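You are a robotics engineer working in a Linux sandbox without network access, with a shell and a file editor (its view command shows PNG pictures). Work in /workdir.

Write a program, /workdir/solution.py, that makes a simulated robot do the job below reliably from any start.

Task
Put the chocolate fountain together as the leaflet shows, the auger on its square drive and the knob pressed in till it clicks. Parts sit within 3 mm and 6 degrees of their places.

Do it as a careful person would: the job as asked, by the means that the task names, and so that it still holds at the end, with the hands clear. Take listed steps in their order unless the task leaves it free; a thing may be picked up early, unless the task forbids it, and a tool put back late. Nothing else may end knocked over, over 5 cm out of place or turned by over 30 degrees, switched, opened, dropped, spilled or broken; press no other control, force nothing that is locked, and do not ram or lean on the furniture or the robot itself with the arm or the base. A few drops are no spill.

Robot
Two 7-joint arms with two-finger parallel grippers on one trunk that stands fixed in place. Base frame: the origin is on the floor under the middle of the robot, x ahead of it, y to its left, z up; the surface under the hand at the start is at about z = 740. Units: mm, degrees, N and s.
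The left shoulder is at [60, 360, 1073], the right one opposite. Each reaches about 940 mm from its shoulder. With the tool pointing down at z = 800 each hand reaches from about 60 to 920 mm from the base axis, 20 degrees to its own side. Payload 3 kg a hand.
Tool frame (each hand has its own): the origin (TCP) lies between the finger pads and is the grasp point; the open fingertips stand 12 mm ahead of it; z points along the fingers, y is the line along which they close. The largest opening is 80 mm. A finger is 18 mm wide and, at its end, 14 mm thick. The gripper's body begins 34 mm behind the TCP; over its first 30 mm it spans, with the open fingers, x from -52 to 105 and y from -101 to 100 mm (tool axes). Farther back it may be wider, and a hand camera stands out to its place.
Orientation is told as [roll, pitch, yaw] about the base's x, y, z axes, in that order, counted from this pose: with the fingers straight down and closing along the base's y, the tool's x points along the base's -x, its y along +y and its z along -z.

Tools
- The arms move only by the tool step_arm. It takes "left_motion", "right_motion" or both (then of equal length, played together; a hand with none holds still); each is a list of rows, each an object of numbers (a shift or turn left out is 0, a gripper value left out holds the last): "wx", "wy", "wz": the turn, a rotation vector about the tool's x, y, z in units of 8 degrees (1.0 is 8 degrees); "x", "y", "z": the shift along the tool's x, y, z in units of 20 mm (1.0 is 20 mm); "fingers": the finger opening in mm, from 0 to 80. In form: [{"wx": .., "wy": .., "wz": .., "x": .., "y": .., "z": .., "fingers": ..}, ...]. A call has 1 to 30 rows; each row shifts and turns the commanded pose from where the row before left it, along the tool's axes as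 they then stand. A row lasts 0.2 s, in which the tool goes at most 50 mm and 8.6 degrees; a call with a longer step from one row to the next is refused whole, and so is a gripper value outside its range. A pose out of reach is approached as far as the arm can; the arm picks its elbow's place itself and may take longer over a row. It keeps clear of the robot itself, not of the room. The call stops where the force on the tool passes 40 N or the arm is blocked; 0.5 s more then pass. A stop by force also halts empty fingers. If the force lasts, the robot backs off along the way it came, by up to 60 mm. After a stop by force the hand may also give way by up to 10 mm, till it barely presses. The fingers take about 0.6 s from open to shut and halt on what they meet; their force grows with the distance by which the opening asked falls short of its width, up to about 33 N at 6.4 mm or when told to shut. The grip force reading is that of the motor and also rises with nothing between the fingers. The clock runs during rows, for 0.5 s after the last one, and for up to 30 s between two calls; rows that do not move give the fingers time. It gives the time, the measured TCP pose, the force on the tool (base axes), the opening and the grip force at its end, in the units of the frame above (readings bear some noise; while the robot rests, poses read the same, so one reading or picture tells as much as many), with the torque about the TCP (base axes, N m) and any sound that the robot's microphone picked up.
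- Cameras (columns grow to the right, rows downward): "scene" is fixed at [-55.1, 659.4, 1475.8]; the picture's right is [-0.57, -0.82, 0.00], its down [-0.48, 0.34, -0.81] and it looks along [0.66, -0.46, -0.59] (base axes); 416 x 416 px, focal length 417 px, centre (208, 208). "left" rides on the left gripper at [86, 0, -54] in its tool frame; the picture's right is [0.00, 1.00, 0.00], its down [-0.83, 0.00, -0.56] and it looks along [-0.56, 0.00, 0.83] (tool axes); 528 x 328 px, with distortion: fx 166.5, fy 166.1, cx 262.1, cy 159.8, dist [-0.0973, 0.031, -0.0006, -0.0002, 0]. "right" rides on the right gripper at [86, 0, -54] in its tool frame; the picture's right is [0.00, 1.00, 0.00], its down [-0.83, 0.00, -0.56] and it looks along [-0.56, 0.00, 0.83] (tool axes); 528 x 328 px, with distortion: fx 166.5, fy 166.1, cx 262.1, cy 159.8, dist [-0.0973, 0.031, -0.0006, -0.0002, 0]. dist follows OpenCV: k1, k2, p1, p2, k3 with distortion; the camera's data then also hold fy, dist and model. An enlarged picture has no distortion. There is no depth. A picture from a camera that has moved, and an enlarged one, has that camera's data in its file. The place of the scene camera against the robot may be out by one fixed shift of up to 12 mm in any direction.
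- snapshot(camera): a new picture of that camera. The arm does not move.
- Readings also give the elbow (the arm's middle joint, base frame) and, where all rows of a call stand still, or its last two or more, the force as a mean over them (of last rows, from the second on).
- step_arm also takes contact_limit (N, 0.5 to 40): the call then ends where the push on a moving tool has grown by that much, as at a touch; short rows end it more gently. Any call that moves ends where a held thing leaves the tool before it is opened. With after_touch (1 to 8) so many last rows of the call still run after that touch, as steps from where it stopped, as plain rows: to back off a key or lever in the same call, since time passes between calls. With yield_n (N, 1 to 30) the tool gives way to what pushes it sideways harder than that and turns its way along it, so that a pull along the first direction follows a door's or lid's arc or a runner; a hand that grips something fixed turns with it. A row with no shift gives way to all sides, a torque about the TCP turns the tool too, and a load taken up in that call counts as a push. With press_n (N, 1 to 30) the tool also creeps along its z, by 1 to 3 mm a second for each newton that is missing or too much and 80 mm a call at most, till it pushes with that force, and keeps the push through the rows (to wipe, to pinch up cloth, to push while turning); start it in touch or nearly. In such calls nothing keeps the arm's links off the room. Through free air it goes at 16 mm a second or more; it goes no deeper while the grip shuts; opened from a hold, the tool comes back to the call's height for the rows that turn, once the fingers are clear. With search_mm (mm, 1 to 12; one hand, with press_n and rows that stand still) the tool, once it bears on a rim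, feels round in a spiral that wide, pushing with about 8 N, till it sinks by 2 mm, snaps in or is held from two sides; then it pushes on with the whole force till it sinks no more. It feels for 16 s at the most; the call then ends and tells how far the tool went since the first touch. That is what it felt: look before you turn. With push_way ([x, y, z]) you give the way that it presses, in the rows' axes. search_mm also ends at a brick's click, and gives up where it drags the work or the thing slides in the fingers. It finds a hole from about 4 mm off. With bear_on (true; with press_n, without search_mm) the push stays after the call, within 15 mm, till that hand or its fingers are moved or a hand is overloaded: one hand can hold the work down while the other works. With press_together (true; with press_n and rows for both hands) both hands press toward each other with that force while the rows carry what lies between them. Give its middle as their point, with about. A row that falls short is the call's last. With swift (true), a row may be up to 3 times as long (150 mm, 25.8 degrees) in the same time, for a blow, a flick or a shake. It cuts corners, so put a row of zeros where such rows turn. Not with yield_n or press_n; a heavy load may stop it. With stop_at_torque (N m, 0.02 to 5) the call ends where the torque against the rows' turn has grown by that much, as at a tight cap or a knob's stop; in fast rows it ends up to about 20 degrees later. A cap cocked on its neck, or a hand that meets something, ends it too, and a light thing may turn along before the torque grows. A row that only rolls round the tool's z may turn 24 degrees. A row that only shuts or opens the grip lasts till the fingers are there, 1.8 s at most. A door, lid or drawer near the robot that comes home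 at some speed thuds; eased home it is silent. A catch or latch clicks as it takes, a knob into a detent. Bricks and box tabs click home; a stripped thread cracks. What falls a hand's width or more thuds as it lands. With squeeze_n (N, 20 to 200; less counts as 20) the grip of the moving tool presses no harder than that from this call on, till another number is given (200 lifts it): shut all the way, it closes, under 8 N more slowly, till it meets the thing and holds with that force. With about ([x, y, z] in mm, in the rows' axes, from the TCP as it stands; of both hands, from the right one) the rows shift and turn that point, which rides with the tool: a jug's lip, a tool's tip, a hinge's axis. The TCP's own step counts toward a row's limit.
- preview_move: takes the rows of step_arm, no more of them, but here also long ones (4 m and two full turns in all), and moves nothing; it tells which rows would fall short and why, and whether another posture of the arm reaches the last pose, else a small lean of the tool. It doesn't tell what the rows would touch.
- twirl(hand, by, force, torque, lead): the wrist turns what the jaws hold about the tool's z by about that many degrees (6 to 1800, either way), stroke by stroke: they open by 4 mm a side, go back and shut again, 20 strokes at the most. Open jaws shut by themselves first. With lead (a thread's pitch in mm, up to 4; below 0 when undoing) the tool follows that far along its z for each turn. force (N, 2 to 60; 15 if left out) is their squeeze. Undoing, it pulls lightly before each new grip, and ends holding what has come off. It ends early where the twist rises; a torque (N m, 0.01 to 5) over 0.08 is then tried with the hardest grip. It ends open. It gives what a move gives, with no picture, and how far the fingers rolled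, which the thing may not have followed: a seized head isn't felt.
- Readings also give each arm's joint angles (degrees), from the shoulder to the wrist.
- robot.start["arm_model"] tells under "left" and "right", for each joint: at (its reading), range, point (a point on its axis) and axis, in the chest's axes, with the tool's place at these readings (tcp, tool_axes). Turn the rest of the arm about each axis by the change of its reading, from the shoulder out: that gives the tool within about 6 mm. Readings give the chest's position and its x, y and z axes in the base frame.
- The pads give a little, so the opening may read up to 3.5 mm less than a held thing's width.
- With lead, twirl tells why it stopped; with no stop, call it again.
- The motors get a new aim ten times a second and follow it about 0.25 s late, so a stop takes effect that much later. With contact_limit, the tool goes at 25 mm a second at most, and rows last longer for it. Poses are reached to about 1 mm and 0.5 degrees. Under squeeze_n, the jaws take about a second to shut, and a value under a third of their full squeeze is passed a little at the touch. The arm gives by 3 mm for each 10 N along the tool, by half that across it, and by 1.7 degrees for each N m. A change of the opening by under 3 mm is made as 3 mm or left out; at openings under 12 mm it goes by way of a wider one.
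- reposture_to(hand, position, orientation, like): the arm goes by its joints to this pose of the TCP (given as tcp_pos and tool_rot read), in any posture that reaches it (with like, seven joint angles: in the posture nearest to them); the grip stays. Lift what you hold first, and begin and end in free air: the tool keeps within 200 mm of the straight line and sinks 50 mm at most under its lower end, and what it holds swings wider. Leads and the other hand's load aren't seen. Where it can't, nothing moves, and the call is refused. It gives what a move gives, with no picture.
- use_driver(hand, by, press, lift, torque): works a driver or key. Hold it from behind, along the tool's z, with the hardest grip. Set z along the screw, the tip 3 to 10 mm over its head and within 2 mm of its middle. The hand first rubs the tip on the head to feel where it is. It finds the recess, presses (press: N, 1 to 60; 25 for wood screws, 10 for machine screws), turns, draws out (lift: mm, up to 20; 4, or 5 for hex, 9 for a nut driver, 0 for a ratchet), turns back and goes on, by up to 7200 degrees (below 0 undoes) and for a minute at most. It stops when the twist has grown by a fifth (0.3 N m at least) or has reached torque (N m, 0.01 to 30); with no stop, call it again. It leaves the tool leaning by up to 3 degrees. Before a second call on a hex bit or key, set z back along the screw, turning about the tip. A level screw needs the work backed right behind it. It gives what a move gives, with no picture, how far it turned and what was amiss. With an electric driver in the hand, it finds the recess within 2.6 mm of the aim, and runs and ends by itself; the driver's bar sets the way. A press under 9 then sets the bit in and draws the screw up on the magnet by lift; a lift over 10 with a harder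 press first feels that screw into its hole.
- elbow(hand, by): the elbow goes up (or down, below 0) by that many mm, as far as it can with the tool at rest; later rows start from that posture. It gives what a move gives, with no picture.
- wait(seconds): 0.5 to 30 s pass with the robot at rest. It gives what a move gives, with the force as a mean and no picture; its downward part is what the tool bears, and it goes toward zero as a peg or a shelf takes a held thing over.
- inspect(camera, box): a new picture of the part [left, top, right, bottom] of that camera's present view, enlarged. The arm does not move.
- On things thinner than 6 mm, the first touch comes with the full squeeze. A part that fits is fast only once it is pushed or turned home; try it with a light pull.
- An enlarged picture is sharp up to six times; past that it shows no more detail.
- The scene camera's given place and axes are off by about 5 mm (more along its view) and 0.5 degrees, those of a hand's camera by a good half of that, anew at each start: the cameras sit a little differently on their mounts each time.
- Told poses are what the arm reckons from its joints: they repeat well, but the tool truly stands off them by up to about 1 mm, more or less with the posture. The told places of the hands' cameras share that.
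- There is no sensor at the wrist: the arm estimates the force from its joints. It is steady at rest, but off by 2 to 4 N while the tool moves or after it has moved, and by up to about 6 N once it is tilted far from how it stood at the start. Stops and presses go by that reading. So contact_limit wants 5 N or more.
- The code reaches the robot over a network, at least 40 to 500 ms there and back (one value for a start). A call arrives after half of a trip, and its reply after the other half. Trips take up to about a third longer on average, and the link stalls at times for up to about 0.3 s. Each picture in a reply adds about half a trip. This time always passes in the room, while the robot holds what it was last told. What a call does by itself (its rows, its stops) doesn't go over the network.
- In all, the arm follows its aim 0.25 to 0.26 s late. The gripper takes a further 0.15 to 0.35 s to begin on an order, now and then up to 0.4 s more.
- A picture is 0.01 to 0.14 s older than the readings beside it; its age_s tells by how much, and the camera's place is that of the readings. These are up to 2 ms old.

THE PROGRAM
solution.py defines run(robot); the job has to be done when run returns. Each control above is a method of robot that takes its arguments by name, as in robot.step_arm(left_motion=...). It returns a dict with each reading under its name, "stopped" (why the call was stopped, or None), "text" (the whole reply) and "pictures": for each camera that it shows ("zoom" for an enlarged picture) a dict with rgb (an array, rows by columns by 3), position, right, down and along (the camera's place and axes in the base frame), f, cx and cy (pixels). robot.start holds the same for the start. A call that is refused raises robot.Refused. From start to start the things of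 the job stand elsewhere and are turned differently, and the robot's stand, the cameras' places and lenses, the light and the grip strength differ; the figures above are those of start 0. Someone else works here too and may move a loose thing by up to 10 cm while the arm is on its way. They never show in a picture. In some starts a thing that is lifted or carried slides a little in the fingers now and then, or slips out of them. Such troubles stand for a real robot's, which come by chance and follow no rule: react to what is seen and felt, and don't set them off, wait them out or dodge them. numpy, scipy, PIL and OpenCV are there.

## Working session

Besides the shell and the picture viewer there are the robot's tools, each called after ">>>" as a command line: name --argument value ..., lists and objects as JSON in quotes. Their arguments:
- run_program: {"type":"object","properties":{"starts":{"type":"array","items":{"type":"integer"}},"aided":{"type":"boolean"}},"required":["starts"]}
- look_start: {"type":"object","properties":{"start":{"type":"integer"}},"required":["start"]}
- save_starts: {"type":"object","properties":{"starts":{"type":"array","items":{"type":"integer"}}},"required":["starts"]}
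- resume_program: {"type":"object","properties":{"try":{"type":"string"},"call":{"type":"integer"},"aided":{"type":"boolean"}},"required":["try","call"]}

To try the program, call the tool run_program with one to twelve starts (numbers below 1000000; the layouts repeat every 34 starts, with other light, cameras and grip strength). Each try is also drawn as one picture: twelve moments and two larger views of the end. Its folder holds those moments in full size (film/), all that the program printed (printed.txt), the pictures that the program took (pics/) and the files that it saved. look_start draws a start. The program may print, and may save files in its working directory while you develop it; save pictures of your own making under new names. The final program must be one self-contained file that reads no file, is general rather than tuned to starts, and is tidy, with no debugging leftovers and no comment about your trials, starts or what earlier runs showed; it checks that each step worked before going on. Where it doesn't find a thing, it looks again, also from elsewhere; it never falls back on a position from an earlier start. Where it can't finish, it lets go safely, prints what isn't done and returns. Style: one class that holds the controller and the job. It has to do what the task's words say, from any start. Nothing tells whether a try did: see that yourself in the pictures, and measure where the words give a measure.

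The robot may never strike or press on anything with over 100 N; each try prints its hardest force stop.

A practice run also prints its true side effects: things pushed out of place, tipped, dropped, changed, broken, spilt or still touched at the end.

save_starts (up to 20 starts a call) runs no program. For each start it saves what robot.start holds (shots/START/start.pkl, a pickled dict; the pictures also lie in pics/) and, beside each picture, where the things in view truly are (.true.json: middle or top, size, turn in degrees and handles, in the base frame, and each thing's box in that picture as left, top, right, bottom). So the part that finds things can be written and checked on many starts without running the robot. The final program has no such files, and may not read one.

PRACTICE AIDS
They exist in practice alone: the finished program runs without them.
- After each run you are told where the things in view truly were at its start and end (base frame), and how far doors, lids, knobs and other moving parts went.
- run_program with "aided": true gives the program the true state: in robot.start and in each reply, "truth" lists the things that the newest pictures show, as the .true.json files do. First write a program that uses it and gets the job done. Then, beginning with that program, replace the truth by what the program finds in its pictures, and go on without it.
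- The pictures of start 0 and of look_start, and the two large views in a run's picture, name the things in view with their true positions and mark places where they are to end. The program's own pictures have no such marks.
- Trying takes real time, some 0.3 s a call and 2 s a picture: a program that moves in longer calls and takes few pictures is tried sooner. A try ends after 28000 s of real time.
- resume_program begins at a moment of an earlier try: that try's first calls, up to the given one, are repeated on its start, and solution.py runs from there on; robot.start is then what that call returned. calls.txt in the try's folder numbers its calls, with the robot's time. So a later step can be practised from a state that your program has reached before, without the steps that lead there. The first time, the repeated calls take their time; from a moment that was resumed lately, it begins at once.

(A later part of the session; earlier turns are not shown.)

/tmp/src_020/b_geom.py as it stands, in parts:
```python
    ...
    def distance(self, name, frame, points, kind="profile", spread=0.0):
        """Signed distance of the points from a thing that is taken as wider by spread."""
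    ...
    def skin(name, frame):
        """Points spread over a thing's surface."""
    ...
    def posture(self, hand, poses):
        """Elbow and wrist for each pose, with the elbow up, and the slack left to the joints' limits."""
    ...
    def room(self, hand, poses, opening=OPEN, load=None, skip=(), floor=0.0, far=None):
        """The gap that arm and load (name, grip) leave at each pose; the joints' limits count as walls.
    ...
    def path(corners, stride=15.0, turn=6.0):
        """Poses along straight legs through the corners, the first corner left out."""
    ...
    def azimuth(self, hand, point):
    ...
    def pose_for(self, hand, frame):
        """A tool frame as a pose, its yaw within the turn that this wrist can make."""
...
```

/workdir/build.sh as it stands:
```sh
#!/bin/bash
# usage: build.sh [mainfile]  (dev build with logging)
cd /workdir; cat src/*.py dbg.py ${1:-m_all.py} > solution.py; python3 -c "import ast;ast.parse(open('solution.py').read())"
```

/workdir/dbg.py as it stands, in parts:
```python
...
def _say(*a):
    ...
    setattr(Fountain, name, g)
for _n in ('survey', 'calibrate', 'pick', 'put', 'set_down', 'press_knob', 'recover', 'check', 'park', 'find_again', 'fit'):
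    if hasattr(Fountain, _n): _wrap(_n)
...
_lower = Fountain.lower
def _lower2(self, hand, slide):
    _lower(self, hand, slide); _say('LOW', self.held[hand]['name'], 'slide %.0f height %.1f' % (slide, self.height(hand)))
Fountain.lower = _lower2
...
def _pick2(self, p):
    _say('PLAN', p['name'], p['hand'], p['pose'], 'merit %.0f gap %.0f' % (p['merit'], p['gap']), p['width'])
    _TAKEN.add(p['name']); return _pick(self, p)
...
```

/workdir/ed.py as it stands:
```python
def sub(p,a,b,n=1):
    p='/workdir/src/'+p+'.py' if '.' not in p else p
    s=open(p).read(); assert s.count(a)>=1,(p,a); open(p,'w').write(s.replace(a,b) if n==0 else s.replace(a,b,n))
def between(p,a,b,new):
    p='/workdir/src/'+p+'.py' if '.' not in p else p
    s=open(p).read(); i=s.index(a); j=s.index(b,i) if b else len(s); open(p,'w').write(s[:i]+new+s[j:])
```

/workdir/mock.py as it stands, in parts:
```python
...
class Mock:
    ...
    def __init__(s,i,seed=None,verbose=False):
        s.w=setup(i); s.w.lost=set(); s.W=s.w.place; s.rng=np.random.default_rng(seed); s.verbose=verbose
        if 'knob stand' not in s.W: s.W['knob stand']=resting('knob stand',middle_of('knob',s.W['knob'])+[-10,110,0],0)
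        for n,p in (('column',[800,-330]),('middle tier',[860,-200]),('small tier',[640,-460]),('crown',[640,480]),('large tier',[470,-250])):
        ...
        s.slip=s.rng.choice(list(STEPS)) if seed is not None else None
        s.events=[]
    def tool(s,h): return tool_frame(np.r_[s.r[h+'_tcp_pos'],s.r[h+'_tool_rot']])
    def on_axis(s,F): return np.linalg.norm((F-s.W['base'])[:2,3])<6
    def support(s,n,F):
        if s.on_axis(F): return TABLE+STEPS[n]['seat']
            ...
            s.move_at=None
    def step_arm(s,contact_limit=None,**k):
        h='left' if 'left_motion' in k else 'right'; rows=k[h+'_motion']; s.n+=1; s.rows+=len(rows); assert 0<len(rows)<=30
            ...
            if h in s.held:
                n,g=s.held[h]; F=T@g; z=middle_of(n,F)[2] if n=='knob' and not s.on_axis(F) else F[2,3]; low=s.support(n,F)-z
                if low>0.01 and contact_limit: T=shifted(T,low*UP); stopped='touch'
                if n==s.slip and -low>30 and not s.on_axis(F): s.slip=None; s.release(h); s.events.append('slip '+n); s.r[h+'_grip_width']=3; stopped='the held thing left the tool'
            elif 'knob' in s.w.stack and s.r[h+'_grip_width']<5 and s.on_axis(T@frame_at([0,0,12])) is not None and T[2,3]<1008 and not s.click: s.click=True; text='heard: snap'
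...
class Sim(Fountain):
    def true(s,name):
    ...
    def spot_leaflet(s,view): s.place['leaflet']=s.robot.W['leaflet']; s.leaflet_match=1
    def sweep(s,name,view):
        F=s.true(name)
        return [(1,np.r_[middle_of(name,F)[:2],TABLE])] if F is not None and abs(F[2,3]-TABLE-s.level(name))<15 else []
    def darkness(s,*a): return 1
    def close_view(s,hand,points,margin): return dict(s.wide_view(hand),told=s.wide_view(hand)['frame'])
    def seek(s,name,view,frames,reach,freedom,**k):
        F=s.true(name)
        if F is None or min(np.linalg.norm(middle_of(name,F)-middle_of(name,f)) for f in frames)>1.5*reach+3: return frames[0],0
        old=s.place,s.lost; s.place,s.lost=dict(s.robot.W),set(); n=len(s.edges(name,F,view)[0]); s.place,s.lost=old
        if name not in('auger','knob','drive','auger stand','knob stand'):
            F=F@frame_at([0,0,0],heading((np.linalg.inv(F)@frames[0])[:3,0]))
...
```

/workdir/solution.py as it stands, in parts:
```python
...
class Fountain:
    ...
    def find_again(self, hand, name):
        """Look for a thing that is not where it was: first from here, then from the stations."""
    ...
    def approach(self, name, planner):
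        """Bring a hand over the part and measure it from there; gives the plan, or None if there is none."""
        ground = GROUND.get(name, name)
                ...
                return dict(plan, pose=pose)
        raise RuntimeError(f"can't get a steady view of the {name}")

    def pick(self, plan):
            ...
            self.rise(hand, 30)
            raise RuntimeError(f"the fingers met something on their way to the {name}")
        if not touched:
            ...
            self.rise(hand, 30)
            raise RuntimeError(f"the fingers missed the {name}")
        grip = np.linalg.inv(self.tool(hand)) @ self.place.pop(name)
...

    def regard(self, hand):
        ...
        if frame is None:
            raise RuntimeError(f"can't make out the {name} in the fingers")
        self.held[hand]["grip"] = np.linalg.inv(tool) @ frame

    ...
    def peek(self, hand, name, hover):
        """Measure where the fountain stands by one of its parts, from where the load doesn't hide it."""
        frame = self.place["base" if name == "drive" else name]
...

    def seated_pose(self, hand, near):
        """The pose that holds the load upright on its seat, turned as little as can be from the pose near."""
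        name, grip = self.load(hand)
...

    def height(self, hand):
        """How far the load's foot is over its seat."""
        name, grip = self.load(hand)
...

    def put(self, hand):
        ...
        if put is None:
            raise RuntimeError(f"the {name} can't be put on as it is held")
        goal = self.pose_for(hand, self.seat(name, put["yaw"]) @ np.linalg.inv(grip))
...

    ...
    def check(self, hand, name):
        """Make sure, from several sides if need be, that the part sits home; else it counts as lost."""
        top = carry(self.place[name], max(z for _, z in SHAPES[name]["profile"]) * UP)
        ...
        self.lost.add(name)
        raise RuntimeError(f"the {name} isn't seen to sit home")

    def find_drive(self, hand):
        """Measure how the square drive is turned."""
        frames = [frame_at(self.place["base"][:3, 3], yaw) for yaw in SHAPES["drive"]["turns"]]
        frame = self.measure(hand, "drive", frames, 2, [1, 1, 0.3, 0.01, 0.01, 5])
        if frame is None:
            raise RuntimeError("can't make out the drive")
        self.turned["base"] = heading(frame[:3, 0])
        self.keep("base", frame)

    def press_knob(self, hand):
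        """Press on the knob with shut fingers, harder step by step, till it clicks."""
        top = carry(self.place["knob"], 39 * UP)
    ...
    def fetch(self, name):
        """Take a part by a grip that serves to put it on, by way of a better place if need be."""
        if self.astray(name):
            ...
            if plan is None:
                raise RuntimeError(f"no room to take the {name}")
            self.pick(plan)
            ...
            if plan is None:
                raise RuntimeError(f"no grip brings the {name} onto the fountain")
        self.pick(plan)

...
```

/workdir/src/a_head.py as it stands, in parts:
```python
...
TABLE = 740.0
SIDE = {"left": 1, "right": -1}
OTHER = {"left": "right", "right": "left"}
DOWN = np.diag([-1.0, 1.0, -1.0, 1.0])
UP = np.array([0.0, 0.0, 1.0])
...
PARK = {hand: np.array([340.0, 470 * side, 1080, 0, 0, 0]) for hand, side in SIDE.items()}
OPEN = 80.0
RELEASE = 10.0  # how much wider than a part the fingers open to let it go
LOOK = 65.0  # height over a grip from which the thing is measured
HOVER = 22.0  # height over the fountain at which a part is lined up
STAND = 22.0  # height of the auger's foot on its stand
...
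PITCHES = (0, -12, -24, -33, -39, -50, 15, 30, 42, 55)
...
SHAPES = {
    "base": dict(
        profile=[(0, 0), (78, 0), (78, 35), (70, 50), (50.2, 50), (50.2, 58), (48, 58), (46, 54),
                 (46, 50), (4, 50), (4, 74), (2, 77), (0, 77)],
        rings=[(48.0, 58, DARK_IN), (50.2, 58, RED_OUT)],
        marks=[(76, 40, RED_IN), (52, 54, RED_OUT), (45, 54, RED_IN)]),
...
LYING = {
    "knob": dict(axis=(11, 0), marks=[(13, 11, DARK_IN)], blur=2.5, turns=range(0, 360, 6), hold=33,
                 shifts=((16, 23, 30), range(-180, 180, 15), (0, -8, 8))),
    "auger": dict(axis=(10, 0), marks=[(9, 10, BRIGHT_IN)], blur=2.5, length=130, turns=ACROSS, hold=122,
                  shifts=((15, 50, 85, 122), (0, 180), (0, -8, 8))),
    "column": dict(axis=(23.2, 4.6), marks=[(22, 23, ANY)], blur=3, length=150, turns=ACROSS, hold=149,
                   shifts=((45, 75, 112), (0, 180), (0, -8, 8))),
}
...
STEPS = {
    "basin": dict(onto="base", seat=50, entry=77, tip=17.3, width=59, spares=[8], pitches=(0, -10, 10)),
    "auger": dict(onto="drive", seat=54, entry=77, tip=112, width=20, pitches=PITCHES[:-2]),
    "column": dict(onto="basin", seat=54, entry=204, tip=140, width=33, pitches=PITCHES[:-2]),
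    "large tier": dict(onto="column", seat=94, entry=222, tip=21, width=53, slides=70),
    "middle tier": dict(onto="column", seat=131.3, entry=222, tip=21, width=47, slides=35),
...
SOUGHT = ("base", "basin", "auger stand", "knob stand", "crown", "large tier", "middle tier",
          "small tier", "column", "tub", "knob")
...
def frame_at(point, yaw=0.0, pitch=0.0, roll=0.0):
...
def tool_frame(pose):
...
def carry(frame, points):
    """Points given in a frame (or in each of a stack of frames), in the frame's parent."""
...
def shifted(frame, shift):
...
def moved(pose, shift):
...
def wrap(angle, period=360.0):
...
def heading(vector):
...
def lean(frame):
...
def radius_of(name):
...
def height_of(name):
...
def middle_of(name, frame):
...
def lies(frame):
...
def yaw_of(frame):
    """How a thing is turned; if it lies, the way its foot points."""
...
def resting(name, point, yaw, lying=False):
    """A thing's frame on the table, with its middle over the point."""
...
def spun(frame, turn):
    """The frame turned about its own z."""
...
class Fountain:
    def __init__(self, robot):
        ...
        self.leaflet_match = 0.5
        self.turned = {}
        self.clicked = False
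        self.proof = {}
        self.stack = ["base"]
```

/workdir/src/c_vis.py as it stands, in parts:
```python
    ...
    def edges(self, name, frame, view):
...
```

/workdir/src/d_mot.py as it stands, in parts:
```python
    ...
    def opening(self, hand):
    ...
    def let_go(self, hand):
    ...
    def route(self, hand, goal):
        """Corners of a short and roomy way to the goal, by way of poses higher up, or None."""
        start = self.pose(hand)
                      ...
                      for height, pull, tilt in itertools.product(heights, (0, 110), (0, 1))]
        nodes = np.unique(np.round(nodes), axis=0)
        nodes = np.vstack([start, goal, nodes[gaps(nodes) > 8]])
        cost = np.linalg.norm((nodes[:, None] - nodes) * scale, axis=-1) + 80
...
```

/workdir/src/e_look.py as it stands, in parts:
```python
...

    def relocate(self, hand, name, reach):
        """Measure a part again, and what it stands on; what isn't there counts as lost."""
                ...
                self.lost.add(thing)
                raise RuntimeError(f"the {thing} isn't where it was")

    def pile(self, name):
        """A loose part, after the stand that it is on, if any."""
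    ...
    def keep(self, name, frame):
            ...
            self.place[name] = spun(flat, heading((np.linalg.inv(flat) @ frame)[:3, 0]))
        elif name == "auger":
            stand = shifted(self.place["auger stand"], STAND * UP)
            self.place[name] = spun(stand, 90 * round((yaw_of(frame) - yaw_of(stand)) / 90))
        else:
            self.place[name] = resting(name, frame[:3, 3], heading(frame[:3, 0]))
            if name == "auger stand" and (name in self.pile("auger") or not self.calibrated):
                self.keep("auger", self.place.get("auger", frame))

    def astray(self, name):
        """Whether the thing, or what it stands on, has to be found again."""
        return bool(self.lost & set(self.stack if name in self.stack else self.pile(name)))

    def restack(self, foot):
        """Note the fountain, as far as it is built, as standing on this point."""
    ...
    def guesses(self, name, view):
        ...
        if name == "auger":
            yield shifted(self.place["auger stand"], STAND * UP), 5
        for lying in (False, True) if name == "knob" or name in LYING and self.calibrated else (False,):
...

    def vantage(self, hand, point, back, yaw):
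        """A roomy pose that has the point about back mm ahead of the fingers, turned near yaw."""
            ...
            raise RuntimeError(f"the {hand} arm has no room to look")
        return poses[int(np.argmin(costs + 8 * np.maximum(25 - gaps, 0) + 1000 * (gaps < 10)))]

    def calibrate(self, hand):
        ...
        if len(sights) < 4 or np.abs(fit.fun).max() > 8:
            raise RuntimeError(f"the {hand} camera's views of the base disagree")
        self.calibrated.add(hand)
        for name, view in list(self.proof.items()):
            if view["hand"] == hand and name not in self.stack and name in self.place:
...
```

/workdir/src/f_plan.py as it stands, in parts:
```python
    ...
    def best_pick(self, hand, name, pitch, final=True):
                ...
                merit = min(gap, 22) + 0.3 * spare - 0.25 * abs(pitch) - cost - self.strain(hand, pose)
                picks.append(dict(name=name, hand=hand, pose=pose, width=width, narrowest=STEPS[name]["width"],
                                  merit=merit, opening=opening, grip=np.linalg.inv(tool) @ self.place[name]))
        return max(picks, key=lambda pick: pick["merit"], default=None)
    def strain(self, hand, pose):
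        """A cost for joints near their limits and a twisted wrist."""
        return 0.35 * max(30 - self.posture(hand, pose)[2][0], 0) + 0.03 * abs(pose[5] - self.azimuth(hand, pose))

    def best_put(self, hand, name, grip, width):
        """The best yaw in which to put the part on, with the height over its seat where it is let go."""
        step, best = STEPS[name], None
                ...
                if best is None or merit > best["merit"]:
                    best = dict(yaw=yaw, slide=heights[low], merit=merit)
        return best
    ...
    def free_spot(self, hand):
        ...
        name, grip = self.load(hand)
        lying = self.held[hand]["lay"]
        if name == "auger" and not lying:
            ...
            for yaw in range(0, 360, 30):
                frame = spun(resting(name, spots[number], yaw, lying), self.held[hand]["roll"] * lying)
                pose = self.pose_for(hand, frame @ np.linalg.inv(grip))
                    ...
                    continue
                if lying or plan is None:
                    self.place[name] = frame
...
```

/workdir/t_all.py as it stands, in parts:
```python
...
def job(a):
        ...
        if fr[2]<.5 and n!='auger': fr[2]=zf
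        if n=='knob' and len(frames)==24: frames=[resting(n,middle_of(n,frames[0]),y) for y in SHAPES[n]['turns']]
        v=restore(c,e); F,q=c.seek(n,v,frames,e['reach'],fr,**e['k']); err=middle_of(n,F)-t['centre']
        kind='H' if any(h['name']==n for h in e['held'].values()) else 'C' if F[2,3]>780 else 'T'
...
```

```bash
cd /workdir && cat > src/g_job.py <<'EOF'

    # ---- taking a part ----

    def approach(self, name, planner):
        """Bring a hand over the part and measure it from there; gives the plan, or None if there is none."""
        for _ in range(4):
            plan = planner(name)
            if plan is None:
                return None
            self.park(OTHER[plan["hand"]])
            self.travel(plan["hand"], moved(plan["pose"], LOOK * UP))
            if self.follow(plan, self.pile(name)[0], 10):
                return plan
        raise RuntimeError(f"can't get a steady view of the {name}")

    def follow(self, plan, thing, reach):
        """Measure the part or its stand, and carry the plan along with it; gives whether it changed but little."""
        name, hand, before = plan["name"], plan["hand"], self.place[plan["name"]]
        if not self.locate(hand, thing, self.place[thing], reach):
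            self.lost.update(self.pile(name))
            raise RuntimeError(f"the {thing} isn't where it was")
        turn = wrap(yaw_of(self.place[name]) - yaw_of(before), 360 if lies(before) else 90)
        old, new = middle_of(name, before), middle_of(name, self.place[name])
        plan["pose"] = self.pose_for(hand, frame_at(new, turn) @ frame_at(-old) @ tool_frame(plan["pose"]))
        return np.linalg.norm(new - old) < 5 and abs(turn) < 12

    def pick(self, plan):
        name, hand = plan["name"], plan["hand"]
        self.fingers(hand, plan["opening"])
        self.settle(hand, moved(plan["pose"], 30 * UP), 1.0)
        if not self.follow(plan, name, 4):
            raise RuntimeError(f"the {name} has moved")
        pose = plan["pose"]
        touched = self.glide(hand, pose, 4.0, contact_limit=8)
        if self.pose(hand)[2] > pose[2] + 3:
            self.rise(hand, 30)
            raise RuntimeError(f"the fingers met something on their way to the {name}")
        if not touched:
            self.settle(hand, np.r_[pose[:2], self.pose(hand)[2], pose[3:]], 1.0)
        self.fingers(hand, 0)
        if not STEPS[name]["width"] - 5 < self.opening(hand) < plan["width"] + 3:
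            self.fingers(hand, plan["opening"])
            self.rise(hand, 30)
            raise RuntimeError(f"the fingers missed the {name}")
        rest = self.place.pop(name)
        grip = np.linalg.inv(self.tool(hand)) @ rest
        grip = shifted(grip, [0, -middle_of(name, grip)[1], 0])
        self.held[hand] = dict(name=name, grip=grip, rest=rest, width=self.opening(hand), failures=0)
        self.move(hand, moved(self.pose(hand), 40 * UP), 8.0)
        if lies(rest) and "length" in LYING[name]:
            self.retreat(hand)

    def regard(self, hand):
        """Measure how the part lies in the fingers, in which it may have swung."""
        name, grip = self.load(hand)
        tool = self.tool(hand)
        for widest in (12, 60):
            frames = [tool @ frame_at([0, 0, 6], 0, swing) @ frame_at([0, 0, -6]) @ grip
                      for swing in range(-widest, widest + 1, 3)]
            frame = self.measure(hand, name, frames, 6, [2, 0.3, 2, 0.7, 4, 0.01], axes=tool[:3, :3].T[::2],
                                 pivot=tool, stiffness=0.15 / widest)
            if frame is not None:
                self.held[hand]["grip"] = np.linalg.inv(tool) @ frame
                return
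        raise RuntimeError(f"can't make out the {name} in the fingers")

    def set_down(self, hand):
        """Put the load on a free spot of the table, or the auger back on its stand."""
        self.park(OTHER[hand])
        pose = self.free_spot(hand)
        self.travel(hand, moved(pose, 50 * UP))
        self.settle(hand, moved(pose, 26 * UP), 0.6 if self.held[hand]["name"] == "auger" else 2.0)
        self.let_down(hand)

    def let_down(self, hand):
        """Lower the load till it bears on something, and let it go."""
        width = self.held[hand]["width"]
        self.glide(hand, moved(self.pose(hand), (TABLE - 8 - self.lowest(hand)) * UP), 3.0, contact_limit=6)
        self.let_go(hand)
        self.fingers(hand, width + RELEASE)
        self.rise(hand, LOOK)

    def shift(self, name):
        """Take a part to a better place on the table."""
        plan = self.approach(name, self.plan_shift)
        if plan is None:
            raise RuntimeError(f"no room to take the {name}")
        self.pick(plan)
        self.set_down(plan["hand"])

    def fetch(self, name):
        """Take a part by a grip that serves to put it on, by way of a better place if need be."""
        if name == "basin":
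            apart = np.linalg.norm((self.place["column"] - self.place["base"])[:2, 3])
            if apart < radius_of("basin") + radius_of("column") + 8:
                self.shift("column")
        plan = self.approach(name, self.plan)
        if plan is None:
            self.shift(name)
            plan = self.approach(name, self.plan)
        if plan is None:
            raise RuntimeError(f"no grip brings the {name} onto the fountain")
        self.pick(plan)

    # ---- putting it on ----

    def peek(self, hand, name, hover):
        """Measure where the fountain stands by one of its parts, from where the load doesn't hide it."""
        part = "basin" if name == "drive" else name
        frame = self.place["base" if name == "drive" else name]
        shifts = [(0, 0, up) for up in (0, 25)] + [
            (reach * np.cos(turn), reach * np.sin(turn), up) for reach in (35, 70, 110, 160) for up in (0, 25)
            for turn in np.radians(hover[5] + np.arange(0, 360, 45))]
        poses = np.array([moved(hover, shift) for shift in shifts])
        gaps = self.room(hand, poses, self.opening(hand), self.load(hand))
        seen = np.array([len(self.edges(name, frame, self.lens_at(hand, pose))[0]) if gap > 12 else 0
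                         for pose, gap in zip(poses, gaps)])
        merit = seen / max(seen.max(), 1) - np.linalg.norm(shifts, axis=1) / 400 - 0.2 * self.misgiving(poses)
        self.travel(hand, poses[int(np.argmax(merit - 3 * (seen == 0)))])
        if not self.locate(hand, part, self.place[part], 7):
            self.lost.add("basin" if "basin" in self.stack else "base")
            raise RuntimeError("the fountain isn't where it was")
        if name == "drive" and not self.find_drive(hand):
            raise RuntimeError("can't make out the drive")

    def seated_pose(self, hand, near):
        """The pose that holds the load upright on its seat, turned as little as can be from the pose near."""
        name, grip = self.load(hand)
        yaw = heading((tool_frame(near) @ grip)[:3, 0])
        if name == "auger":
            yaw += wrap(self.turned["base"] - yaw, 90)
        return self.pose_for(hand, self.seat(name, yaw) @ np.linalg.inv(grip))

    def height(self, hand):
        """How far the load's foot is over its seat."""
        name, grip = self.load(hand)
        return (self.tool(hand) @ grip - self.seat(name, 0))[2, 3]

    def put(self, hand):
        held = self.held[hand]
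        name, step = held["name"], STEPS[held["name"]]
        rise = step["entry"] - step["seat"]
        self.park(OTHER[hand])
        self.regard(hand)
        put = self.best_put(hand, name, held["grip"], held["width"])
        if put is None:
            raise RuntimeError(f"the {name} can't be put on as it is held")
        self.peek(hand, step["onto"], moved(put["pose"], (rise + HOVER) * UP))
        self.travel(hand, moved(self.seated_pose(hand, put["pose"]), (rise + HOVER) * UP))
        self.regard(hand)
        grip = held["grip"]
        for twist in step.get("twists", [0]):
            held["grip"] = spun(grip, twist)
            self.settle(hand, moved(self.seated_pose(hand, put["pose"]), (rise + 6) * UP), 0.5, grip[:3, 3])
            self.clicked = False
            if self.lower(hand, put["slide"]):
                break
            self.rise(hand, rise + 6 - self.height(hand))
        else:
            self.rise(hand, HOVER)
            raise RuntimeError(f"the {name} doesn't go down to its seat")
        self.turned[name] = yaw_of(self.tool(hand) @ self.held.pop(hand)["grip"])
        self.stack.append(name)
        self.restack(self.place["base"][:3, 3])
        self.fingers(hand, held["width"] + RELEASE + 2)
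        self.rise(hand, 45)
        self.fingers(hand, OPEN)

    def lower(self, hand, slide):
        """Lower the load till it bears on its seat, or is slide mm over it; gives whether it got there.

        Where it catches, the hand feels for the way in.
        """
        for feel in (False, True):
            if feel:
                way = [float(v) for v in -self.tool(hand)[2, :3]]
                self.command(hand, [{}, {}], press_n=8, search_mm=4, push_way=way)
            if self.height(hand) > slide + 3:
                goal = moved(self.pose(hand), ((slide or -7) - self.height(hand)) * UP)
                if not (self.glide(hand, goal, 3.0, contact_limit=7) or slide):
                    return False
            if self.height(hand) < slide + 3:
                return True
        return False

    def check(self, hand, name):
        """Make sure, from several sides if need be, that the part sits home; else it counts as lost."""
        top = carry(self.place[name], height_of(name) * UP)
        for turn in (None, -50, 50, -110):
            if turn:
                self.travel(hand, self.vantage(hand, top, 70, self.azimuth(hand, top) + turn * SIDE[hand]))
                self.locate(hand, "basin", self.place["basin"], 7)
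            frame = self.measure(hand, name, [self.place[name]], 4, [2, 2, 2, 2, 2, 0.01])
            if frame is not None and np.linalg.norm((frame - self.place[name])[:3, 3]) < 3.5 and lean(frame) < 4:
                return
        self.stack.remove(name)
        self.lost.add(name)
        raise RuntimeError(f"the {name} isn't seen to sit home")
EOF
cat > src/h_top.py <<'EOF'

    def press_knob(self, hand):
        """Press on the knob with shut fingers, harder step by step, till it clicks."""
        top = carry(self.place["knob"], height_of("knob") * UP)
        self.travel(hand, self.vantage(hand, top, 55, self.pose(hand)[5]))
        frame = self.measure(hand, "knob", [self.place["knob"]], 4, [2, 2, 2, 2, 2, 0.01])
        if frame is None or lean(frame) > 8:
            raise RuntimeError("the knob doesn't stand in the crown")
        top = carry(frame, height_of("knob") * UP)
        self.fingers(hand, 0)
        pose = self.pose(hand)
        touch = frame_at(top, pose[5], pose[4]) @ DOWN @ frame_at([8 * np.sign(pose[4].round(-1)), 0, -12])
        touch = self.pose_for(hand, touch)
        self.settle(hand, moved(touch, 8 * UP), 0.7)
        most = self.reading[hand + "_ft_force"][2] + 33
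        self.glide(hand, moved(touch, -4 * UP), 1.5, contact_limit=5)
        while not self.clicked and self.reading[hand + "_ft_force"][2] < most and self.pose(hand)[2] > touch[2] - 6:
            if self.glide(hand, moved(self.pose(hand), -1.5 * UP)):
                break
        self.rise(hand, 50)
        self.fingers(hand, OPEN)
        if not self.clicked:
            raise RuntimeError("the knob didn't click")

    # ---- the job ----

    def active(self):
        """The hand that holds something, or else the one that is at work."""
        return max(SIDE, key=lambda hand: (hand in self.held, np.abs(self.pose(hand) - PARK[hand]).max()))

    def prepare(self):
        """Find everything, and calibrate both cameras on the base."""
        self.find_again()
        self.survey(SOUGHT, [name for name in SOUGHT if name != "tub"])
        self.place["auger"] = self.on_stand(0)
        for hand in sorted(set(SIDE) - self.calibrated, reverse=True):
            self.calibrate(hand)

    def fit(self, name):
        """One step of the leaflet, taken up from wherever an earlier attempt left it."""
        self.find_again()
        for hand, held in list(self.held.items()):
            held["failures"] += 1
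            if held["failures"] > 2 or held["name"] != name:
                self.set_down(hand)
        if name not in self.stack:
            if not self.held:
                self.fetch(name)
            self.put(self.active())
        if name == "knob" and not self.clicked:
            self.press_knob(self.active())
        self.check(self.active(), name)

    def withdraw(self, hand):
        """Set down what the hand still holds, right below it if need be, and take the hand out of the way."""
        if hand in self.held:
            self.attempt(self.set_down, hand, times=1)
        if hand in self.held:
            self.let_down(hand)
        self.park(hand)

    def attempt(self, step, *arguments, times):
        """Run a step till it works; gives whether it did."""
        for _ in range(times):
            try:
                step(*arguments)
                return True
            except (RuntimeError, self.robot.Refused) as trouble:
                print(f"Trouble: {trouble}")
                self.troubles = np.vstack([self.troubles, self.pose(self.active())])
        return False

    def build(self):
        left = list(STEPS)
        if self.attempt(self.prepare, times=4):
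            while left and self.attempt(self.fit, left[0], times=10):
                left.pop(0)
        for hand in (self.active(), OTHER[self.active()]):
            self.attempt(self.withdraw, hand, times=3)
        print("Not done: " + ", ".join(left) + " not in place." if left else "The fountain is put together.")
EOF
cat > /tmp/e.py <<'EOF'
import sys; sys.path.insert(0,'/workdir')
from ed import *
between('e_look','    def relocate(self','    def pile(self','')
between('e_look','        elif name == "auger":\n            stand','    def astray','''        elif name == "auger":
            self.place[name] = self.on_stand(yaw_of(frame))
        else:
            self.place[name] = resting(name, frame[:3, 3], heading(frame[:3, 0]))
            if name in self.pile("auger"):
                self.place["auger"] = self.on_stand(yaw_of(self.place["auger"]))

    def on_stand(self, yaw):
        """The auger's frame on its stand, turned as near to yaw as the square peg allows."""
        stand = shifted(self.place["auger stand"], STAND * UP)
        return spun(stand, 90 * round((yaw - yaw_of(stand)) / 90))

''')
sub('e_look','yield shifted(self.place["auger stand"], STAND * UP), 5','yield self.on_stand(0), 5')
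sub('e_look','''    def vantage(self''','''    def find_again(self):
        """Look for the things that aren't where they were: first from above the hand, then from the stations."""
        names = [name for name in (*SOUGHT, "auger") if name in self.lost and name in self.place]
        if not names:
            return
        hand = self.active()
        if hand in self.held:
            self.retreat(hand)
            self.park(hand)
        else:
            self.fingers(hand, OPEN)
            self.retreat(hand)
            self.spot(hand, names)
        self.survey(names, names)

    def misgiving(self, poses):
        """How often trouble has come at about each of the poses."""
        return (np.abs(np.atleast_2d(poses)[:, None] - self.troubles) < [30, 30, 110, 10, 10, 25]).all(2).sum(1)

    def vantage(self''')
sub('e_look','''        return poses[int(np.argmin(costs + 8 * np.maximum(25 - gaps, 0) + 1000 * (gaps < 10)))]''',
'''        costs = costs + 8 * np.maximum(25 - gaps, 0) + 1000 * (gaps < 10) + 30 * self.misgiving(poses)
        return poses[int(np.argmin(costs))]''')
sub('e_look','''            raise RuntimeError(f"the {hand} camera's views of the base disagree")
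        self.calibrated.add(hand)
''','''            self.lost.add("base")
            raise RuntimeError(f"the {hand} camera's views of the base disagree")
        self.calibrated.add(hand)
        self.find_drive(hand)
''')
s=open('/workdir/src/e_look.py').read().rstrip('\n')+'''

    def find_drive(self, hand):
        """Measure how the square drive is turned; gives whether it could be made out."""
        frames = [frame_at(self.place["base"][:3, 3], yaw) for yaw in SHAPES["drive"]["turns"]]
        frame = self.measure(hand, "drive", frames, 2, [1, 1, 0.3, 0.01, 0.01, 5])
        if frame is not None:
            self.turned["base"] = yaw_of(frame)
            self.keep("base", frame)
        return frame is not None
'''
open('/workdir/src/e_look.py','w').write(s)
sub('a_head','self.turned = {}','self.turned = {"base": 0}')
sub('a_head','''        self.stack = ["base"]
''','''        self.stack = ["base"]
        self.troubles = np.empty((0, 6))
''')
sub('a_head','tip=112, width=20, pitches=PITCHES[:-2])','tip=112, width=20, pitches=PITCHES[:-2],\n                  twists=(0, 12, -12, 25, -25))')
sub('f_plan','''dict(name=name, hand=hand, pose=pose, width=width, narrowest=STEPS[name]["width"],
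                                  merit=merit, opening=opening, grip''','''dict(name=name, hand=hand, pose=pose, width=width, merit=merit, opening=opening,
                                  grip''')
between('f_plan','''        """A cost for joints near''','    def best_put','''        """A cost for joints near their limits, a twisted wrist and a pose like those that met with trouble."""
        cramp, twist = max(30 - self.posture(hand, pose)[2][0], 0), abs(pose[5] - self.azimuth(hand, pose))
        return 0.35 * cramp + 0.03 * twist + 6 * self.misgiving(pose)[0]

''')
sub('f_plan','best = dict(yaw=yaw, slide','best = dict(pose=pose, slide')
sub('f_plan','"""The best yaw in which to put the part on,','"""The best pose that holds the part on its seat,')
between('f_plan','        lying = self.held[hand]["lay"]','        spots =','''        rest = self.held[hand]["rest"]
        if name == "auger" and not lies(rest):
            poses = [self.pose_for(hand, self.on_stand(yaw) @ np.linalg.inv(grip)) for yaw in range(0, 360, 90)]
            return poses[int(np.argmax(self.room(hand, poses)))]
        centred = shifted(rest, [0, 0, -10] - middle_of(name, rest) * [1, 1, 0] - TABLE * UP)
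''')
sub('f_plan','centred = shifted(rest, [0, 0, -10] - middle_of(name, rest) * [1, 1, 0] - TABLE * UP)','centred = shifted(rest, -middle_of(name, rest) * [1, 1, 0])')
sub('f_plan','frame = spun(resting(name, spots[number], yaw, lying), self.held[hand]["roll"] * lying)','frame = frame_at(spots[number] * [1, 1, 0], yaw) @ centred')
sub('f_plan','if lying or plan is None:','if lies(rest) or plan is None:')
sub('d_mot','''        nodes = np.unique(np.round(nodes), axis=0)
''','''        nodes += [moved(start, [35 * x, 35 * y, 10]) for x, y in itertools.product((-1, 0, 1), repeat=2)]
        nodes = np.unique(np.round(nodes), axis=0)
''')
sub('d_mot','by way of poses higher up, or None','by way of poses aside and higher up, or None')
sub('dbg.py',"'merit %.0f gap %.0f' % (p['merit'], p['gap']), p['width'])","'merit %.0f gap %.0f' % (p['merit'], self.room(p['hand'], p['pose'], p['opening'], skip=[p['name']], floor=20)[0]), p['width'])")
sub('dbg.py',"    _lower(self, hand, slide); _say('LOW', self.held[hand]['name'], 'slide %.0f height %.1f' % (slide, self.height(hand)))","    ok = _lower(self, hand, slide); _say('LOW', self.held[hand]['name'], 'slide %.0f height %.1f' % (slide, self.height(hand)), ok); return ok")
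sub('dbg.py',"'park', 'find_again', 'fit')","'park', 'fit')")
EOF
python3 /tmp/e.py && cat t_plan.py && head -30 t_refit.py
```

```text
from off import *
import sys
def setup(i):
    c=ctl(i); T=layout(i); c.turned['base']=T['base']['yaw']
    if 'auger stand' not in T: T['auger stand']=T['auger']
    for n,t in T.items():
        if n=='auger': continue
        ce=np.array(t['centre'],float)
        if n=='leaflet': c.place[n]=resting(n,ce-[96,0,0],0)
        else: c.keep(n,resting(n,ce,t['yaw']))
    if 'leaflet' not in c.place: c.place['leaflet']=resting('leaflet',[855,T.get('knob stand',{'centre':[0,360]})['centre'][1]-60],0)
    c.lost=set()
    return c
if __name__=='__main__':
  for i in range(25):
    c=setup(i); out=[]; t=time.time()
    for n in STEPS:
        if n not in c.place: out.append(n+' ?'); c.stack.append(n); c.restack(c.place['base'][:3,3]); continue
        p=c.plan(n)
        out.append(f"{n[:3]} {p['hand'][0]}{p['pose'][4]:.0f}/{p['pose'][5]:.0f} m{p['merit']:.0f}"+(f" s{p['slide']:.0f}" if p['slide'] else '') if p else n[:3]+' NONE')
        c.stack.append(n); c.restack(c.place['base'][:3,3])
    print(i,' | '.join(out),'%.0fs'%(time.time()-t))
# refit logged measurements of given names with the present source; print error to truth
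from ov import *
import sys
def entries(pattern,names):
    for d in sorted(glob.glob(pattern)):
        if not os.path.exists(d+'/log.pkl'): continue
        for e in logviews(d)['log']:
            if e['name'] in names and e['truth'] and e['file']: yield d,e
def refit(c,e):
    v=restore(c,e); F,q=c.seek(e['name'],v,e['frames'],e['reach'],e['freedom'],**e['k']); return v,F,q
if __name__=='__main__':
    c=ctl(0)
    E=[(d,e) for d,e in entries('runs/016*',['large tier','middle tier','small tier']) if np.linalg.norm(middle_of(e['name'],e['frames'][len(e['frames'])//2])-e['truth']['centre'])<14]
    res={}
    for var in ('old','walls','walls+foot','walls+foot+rim','walls+rim'):
        for n,(b,r) in {'large tier':(23,68),'middle tier':(20,56),'small tier':(17,44)}.items():
            s=tier_shape(b,r); col=b+3.5; s['rings']=[(b,32,DARK_IN),(col,32,ANY)]; s['walls']=[]
            if 'walls' in var: s['walls']=[(col,19,32,ANY)]
            if 'foot' in var: s['rings'].append((col,19,ANY))
            if 'rim' in var: s['rings'].append((r,0.5,ANY))
            SHAPES[n]=s
        for d,e in E:
            v,F,q=refit(c,e); err=middle_of(e['name'],F)-e['truth']['centre']
            res.setdefault((d[-6:],e['n'],e['name'][:3],'H' if e['held'] else ('C' if F[2,3]>800 else 'T'),round(Rotation.from_matrix((v['tool']@DOWN)[:3,:3]).as_euler('xyz',degrees=True)[1])),[]).append(f"q{q:.2f} {np.hypot(*err[:2]):4.1f} {err[2]:4.1f} l{lean(F):3.1f}")
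    for k,v in res.items(): print(*k,'|',' | '.join(v))
```

```bash
cd /workdir && cat > /tmp/e.py <<'EOF'
import sys; sys.path.insert(0,'/workdir')
from ed import *
sub('t_plan.py',"else: c.keep(n,resting(n,ce,t['yaw']))","else: c.keep(n,resting(n,ce,t['yaw'],n=='knob'))\n    c.place['auger']=c.on_stand(0)")
sub('t_plan.py',"""+(f" s{p['slide']:.0f}" if p['slide'] else '')""","")
sub('t_all.py',"""        if n=='knob' and len(frames)==24: frames=[resting(n,middle_of(n,frames[0]),y) for y in SHAPES[n]['turns']]\n""","")
between('mock.py',"    def support(s,n,F):","    def step_arm",'''    def over(s,n,F):
        if s.on_axis(F) and lean(F)<10: return F[2,3]-TABLE-STEPS[n]['seat']
        if n=='auger' and lean(F)<10 and np.linalg.norm((F-s.W['auger stand'])[:2,3])<4: return F[2,3]-TABLE-22
        return Fountain.skin(n,F)[:,2].min()-TABLE
    def release(s,h,slip=False):
        n,g=s.held.pop(h); F=s.tool(h)@g
        if slip and n in LYING:
            for _ in range(500):
                G=spun(resting(n,middle_of(n,F)+np.r_[s.rng.uniform(-90,90,2),0],s.rng.uniform(0,360),True),s.rng.uniform(0,360)); P=Fountain.skin(n,G)
                if all(s.w.distance(o,f,P,'hull').min()>3 for o,f in s.W.items()): break
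            s.W[n]=G
        elif s.on_axis(F): s.W[n]=frame_at([*s.W['base'][:2,3],TABLE+STEPS[n]['seat']],heading(F[:3,0])); s.w.stack.append(n)
        else: s.w.keep(n,F)
    def disturb(s,h):
        n=s.move_at
        if n is None or n not in s.W or n in s.w.stack[1:] or not s.c.calibrated>=set(SIDE): return
        n=s.w.pile(n)[0]
        if np.linalg.norm(s.tool(h)[:3,3]-s.W[n][:3,3])<s.trigger:
            for _ in range(200):
                d=np.r_[s.rng.uniform(-70,70,2),0]; P=Fountain.skin(n,shifted(s.W[n],d)); mine=s.w.stack if n=='base' else s.w.pile('auger') if n in s.w.pile('auger') else [n]
                if np.linalg.norm(d)>40 and all(s.w.distance(o,f,P,'hull').min()>5 for o,f in s.W.items() if o not in mine):
                    for o in mine:
                        if o in s.W: s.W[o]=shifted(s.W[o],d)
                    s.events.append(f'moved {n}'); break
            s.move_at=None
''')
sub('mock.py',"s.events=[]","s.events=[]; s.trigger=s.rng.uniform(120,260)\n        if seed is not None and seed>=100: s.slip=['auger','column'][seed%2]")
between('mock.py',"                n,g=s.held[h]; F=T@g; z=","                if low>0.01","                n,g=s.held[h]; F=T@g; low=-s.over(n,F)\n")
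sub('mock.py',"s.slip=None; s.release(h); s.events","s.slip=None; s.release(h,True); s.events")
between('mock.py',"    def sweep(s,name,view):","    def darkness",'''    def sweep(s,name,view,lying):
        F=s.true(name)
        if F is None or lies(F)!=lying or abs(F[2,3]-TABLE-s.level(name))>35: return []
        return [shifted(resting(name,middle_of(name,F),yaw_of(F) if lying else 0,lying),s.level(name)*UP)]
    def genuine(s,*a): return True
''')
sub('mock.py',"if F is None or min(","if F is None or lies(F)!=lies(frames[0]) and not k.get('stiffness') or min(")
sub('mock.py',"old=s.place,s.lost; s.place,s.lost=dict(s.robot.W),set()","old=s.place,s.lost; s.place,s.lost=dict(s.robot.W),set()")
sub('mock.py',"if name not in('auger','knob','drive','auger stand','knob stand'):","if name not in('auger','knob','drive','auger stand','knob stand') and not lies(F):")
sub('mock.py',"s.W['knob stand']=resting('knob stand'","s.W['knob stand']=resting('knob stand'")
EOF
python3 /tmp/e.py && cat off.py | head -30 && ./build.sh && OMP_NUM_THREADS=1 timeout 560 python3 mock.py "[(0,None),(1,1),(2,100),(3,101),(4,102),(5,103)]"
```

```text
import numpy as np,cv2,json,glob,pickle,types,time,os
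np.set_printoptions(suppress=True,linewidth=170,precision=2)
src=''.join(open(f).read() for f in sorted(glob.glob('/workdir/src/*.py')))
exec(compile(src,'src','exec'))
from lay import layout
def loadpic(f):
    p=json.load(open(f[:-4]+'.json')); p={k:(np.array(v,float) if isinstance(v,list) else v) for k,v in p.items()}
    p['rgb']=cv2.imread(f)[:,:,::-1].copy(); return p
def ctl(i=0):
    return Fountain(types.SimpleNamespace(start=pickle.load(open(f'/workdir/shots/{i}/start.pkl','rb'))))
def mkview(c,f,hand,opening=80):
    v=c.develop(hand,loadpic(f)); v['tool']=v['told']@np.linalg.inv(c.mount[hand]); v['opening']=opening; return v
def overlay(c,name,frame,v,scale=2,gain=1):
    im=cv2.resize(np.clip(v['rgb'][:,:,::-1]*float(gain),0,255).astype(np.uint8),None,fx=scale,fy=scale,interpolation=cv2.INTER_CUBIC)
    for u in (c.edges(name,frame,v)[1]+.5)*scale-.5: cv2.circle(im,(int(round(u[0])),int(round(u[1]))),1,(0,255,0),-1)
    return im
0/None OK  calls 163 rows 1130 gap (13.7, 28) 31s  
1/1 OK  calls 179 rows 1286 gap (22.0, 45) 33s ['moved middle tier', 'slip middle tier'] the middle tier isn't where it was; the middle tier slipped out of the fingers
2/100 OK  calls 189 rows 1359 gap (14.0, 99) 34s ['moved crown', 'slip auger'] the auger slipped out of the fingers; the crown isn't where it was
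3/101 FAIL calls 69 rows 509 gap (22.0, 44) 9s ['moved column', 'slip column'] the fingers missed the column; the column isn't where it was; the column slipped out of the fingers; no room to take the column; Not done: column, large tier, middle tier, small tier, crown, knob not in place.
4/102 FAIL calls 44 rows 336 gap (28.9, 27) 7s ['slip auger'] the auger slipped out of the fingers; no room to take the auger; Not done: auger, column, large tier, middle tier, small tier, crown, knob not in place.
5/103 FAIL calls 59 rows 439 gap (23.1, 30) 10s ['slip column'] the column slipped out of the fingers; no room to take the column; Not done: column, large tier, middle tier, small tier, crown, knob not in place.
```

```bash
cd /workdir && cat > t_fall.py <<'EOF'
# how often can a fallen long part be taken? 
from mock import *
def job(a):
    i,name=a
    rng=np.random.default_rng(i); out=[]
    for k in range(4):
        m=Mock(i); c=m.w; c.calibrated=set(SIDE)
        for n in STEPS:
            if n==name: break
            c.stack.append(n); c.restack(c.place['base'][:3,3])
        F=c.place.pop(name)
        for _ in range(500):
            G=resting(name,middle_of(name,F)+np.r_[rng.uniform(-90,90,2),0],rng.uniform(0,360),True); P=Fountain.skin(name,G)
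            if all(c.distance(o,f,P,'hull').min()>3 for o,f in c.place.items()): break
        c.place[name]=G
        p=c.plan(name); q=c.plan_shift(name)
        near=min((c.distance(o,f,P,'hull').min(),o) for o,f in c.place.items() if o!=name)
        out.append(f"{middle_of(name,G)[:2].round()} y{yaw_of(G):.0f} {near[1][:5]}{near[0]:.0f} "+('P' if p else '-')+('S' if q else '-'))
    return f"{i} {name} "+' | '.join(out)
if __name__=='__main__':
    from multiprocessing import Pool
    for r in Pool(2).imap(job,[(i,n) for i in range(8) for n in ('auger','column')]): print(r,flush=True)
EOF
OMP_NUM_THREADS=1 timeout 560 python3 t_fall.py
```

```text
0 auger [731. 268.] y-165 auger22 -S | [721. 234.] y-127 auger10 PS | [714. 263.] y-77 auger9 PS | [742. 271.] y21 auger21 -S
0 column [ 804. -157.] y15 middl30 PS | [798. -75.] y-164 crown23 -S | [857. -59.] y1 crown16 -S | [ 843. -200.] y-97 middl4 -S
1 auger [665.  81.] y-166 auger14 -S | [710. -26.] y-11 auger4 -- | [687.  93.] y-114 auger16 -S | [690.  13.] y114 auger9 -S
1 column [ 862. -196.] y-162 middl38 -S | [ 772. -128.] y109 base9 PS | [ 795. -246.] y145 middl4 -S | [ 750. -223.] y-90 base6 -S
2 auger [688. 199.] y-98 auger21 PS | [705. 101.] y99 auger11 -S | [691.  95.] y-60 auger32 -S | [680. 161.] y132 auger8 -S
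2 column [799. -54.] y-98 middl32 -S | [900. -61.] y54 middl30 -- | [860. -42.] y152 leafl68 -S | [874.  -2.] y-81 leafl4 --
3 auger [841. 145.] y91 auger5 -- | [697. 150.] y-4 crown5 PS | [711. 140.] y7 crown5 -- | [703.  21.] y-179 base5 --
3 column [ 840. -211.] y156 middl14 -S | [ 813. -122.] y-94 middl30 -S | [ 907. -177.] y-127 middl7 -S | [ 860. -175.] y1 middl45 -S
4 auger [771. 204.] y172 auger10 -S | [832. 111.] y-94 auger8 -- | [681. 207.] y-167 knob 35 -S | [763. 214.] y-35 auger6 -S
4 column [ 913. -308.] y-9 middl54 PS | [ 887. -369.] y-46 middl76 PS | [ 820. -258.] y-6 middl15 -S | [ 775. -290.] y-106 middl29 -S
5 auger [662. 102.] y138 colum6 -S | [685. 100.] y18 auger12 -- | [791. 209.] y84 knob 30 -S | [733. 103.] y-160 auger21 -S
5 column [708. -64.] y18 crown9 -S | [814.  45.] y84 crown8 -S | [786.  -1.] y177 crown24 -S | [713. -35.] y117 base22 PS
6 auger [821. 102.] y-132 auger11 -S | [756. 100.] y-62 auger8 -S | [782.  96.] y-5 auger23 -S | [801.  96.] y75 crown8 -S
6 column [ 734. -241.] y133 base26 -S | [ 758. -244.] y-115 base55 -S | [ 659. -294.] y-54 small28 -S | [ 778. -294.] y75 middl31 PS
7 auger [734. 127.] y-43 auger6 -- | [778.  96.] y-12 leafl9 -S | [715. 117.] y-30 base13 -- | [761. 252.] y168 knob10 -S
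7 column [784. -41.] y-81 small29 -S | [ 717. -122.] y-178 large25 -S | [771. -23.] y-75 base10 -S | [783. -24.] y78 small26 PS
```

```bash
cd /workdir && cat > /tmp/e.py <<'EOF'
import sys; sys.path.insert(0,'/workdir')
from ed import *
sub('a_head','''pitches=PITCHES[:-2],
                  twists''','''pitches=PITCHES[:-2],
                  spares=[18, 9], twists''')
sub('a_head','''tip=140, width=33, pitches=PITCHES[:-2])''','''tip=140, width=33, pitches=PITCHES[:-2],
                   spares=[18, 9])''')
sub('a_head','shifts=((15, 50, 85, 122), (0, 180), (0, -8, 8))','shifts=((10, 40, 70, 100, 128), (0, 180), (0, -8, 8))')
sub('a_head','shifts=((45, 75, 112), (0, 180), (0, -8, 8))','shifts=((15, 45, 75, 112, 149), (0, 180), (0, -8, 8))')
EOF
python3 /tmp/e.py; OMP_NUM_THREADS=1 timeout 560 python3 t_fall.py | grep -oE '[0-9]+ (auger|column)|[^|]*--' | tr '\n' ' '; for a in "3 101" "4 102" "5 103"; do OMP_NUM_THREADS=1 python3 - $a <<'EOF'
import sys; sys.argv=['x']+sys.argv[1:]
sys.path.insert(0,'/workdir')
from mock import *
import io,contextlib
i,seed=int(sys.argv[1]),int(sys.argv[2]); m=Mock(i,seed); c=Sim(m); m.c=c
with contextlib.redirect_stdout(io.StringIO()): c.build()
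n=m.events[-1].split()[-1]; G=m.W[n]; P=Fountain.skin(n,G)
print(i,len(c.stack),n,middle_of(n,G),yaw_of(G),sorted((round(m.w.distance(o,f,P,'hull').min()),o) for o,f in m.W.items() if o!=n)[:3])
EOF
done
```

```text
0 auger 165 auger 127 auger 77 auger 21 auger 0 column 1 auger 166 auger  [710. -26.] y-11 auger4 -- 114 auger 114 auger 1 column 2 auger 98 auger 99 auger 60 auger 132 auger 2 column  [874.  -2.] y-81 leafl4 -- 3 auger [841. 145.] y91 auger5 --  [703.  21.] y-179 base5 -- 3 column 4 auger 172 auger  [832. 111.] y-94 auger8 -- 35 auger 4 column 5 auger 18 auger 160 auger 5 column 6 auger 132 auger 62 auger 5 auger 6 column 7 auger [734. 127.] y-43 auger6 --  [715. 117.] y-30 base13 -- 7 column 3 3 column [827.85 -49.13 763.2 ] -47.04064391571504 [(21, 'auger stand'), (34, 'leaflet'), (36, 'base')]Traceback (most recent call last):
  File "<stdin>", line 7, in <module>
KeyError: 'tier'
Traceback (most recent call last):
  File "<stdin>", line 7, in <module>
KeyError: 'tier'
```

```bash
cd /workdir && ./build.sh && OMP_NUM_THREADS=1 timeout 560 python3 mock.py "[(6,None),(7,2),(8,3),(9,4),(10,5),(11,6),(12,104),(13,105)]"; cp -r src /tmp/src_021
```

```text
6/None OK  calls 164 rows 1176 gap (13.7, 76) 28s  
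7/2 OK  calls 197 rows 1446 gap (12.8, 28) 42s ['moved knob', 'slip column'] the column slipped out of the fingers; the knob isn't where it was
8/3 OK  calls 175 rows 1223 gap (22.2, 133) 33s ['moved knob', 'slip basin'] the basin slipped out of the fingers; the knob isn't where it was
9/4 FAIL calls 122 rows 896 gap (16.6, 110) 26s ['moved crown'] the crown isn't where it was; no room to take the crown; Not done: crown, knob not in place.
10/5 OK  calls 178 rows 1215 gap (19.6, 62) 40s ['moved crown', 'slip crown'] the crown isn't where it was; the crown slipped out of the fingers
11/6 FAIL calls 89 rows 648 gap (23.1, 59) 18s ['moved middle tier'] the middle tier isn't where it was; no room to take the middle tier; Not done: middle tier, small tier, crown, knob not in place.
12/104 OK  calls 179 rows 1297 gap (17.8, 61) 28s ['moved crown', 'slip auger'] the auger slipped out of the fingers; the crown isn't where it was
13/105 OK  calls 182 rows 1329 gap (12.2, 1) 23s ['moved column', 'slip column'] the column isn't where it was; the column slipped out of the fingers
```

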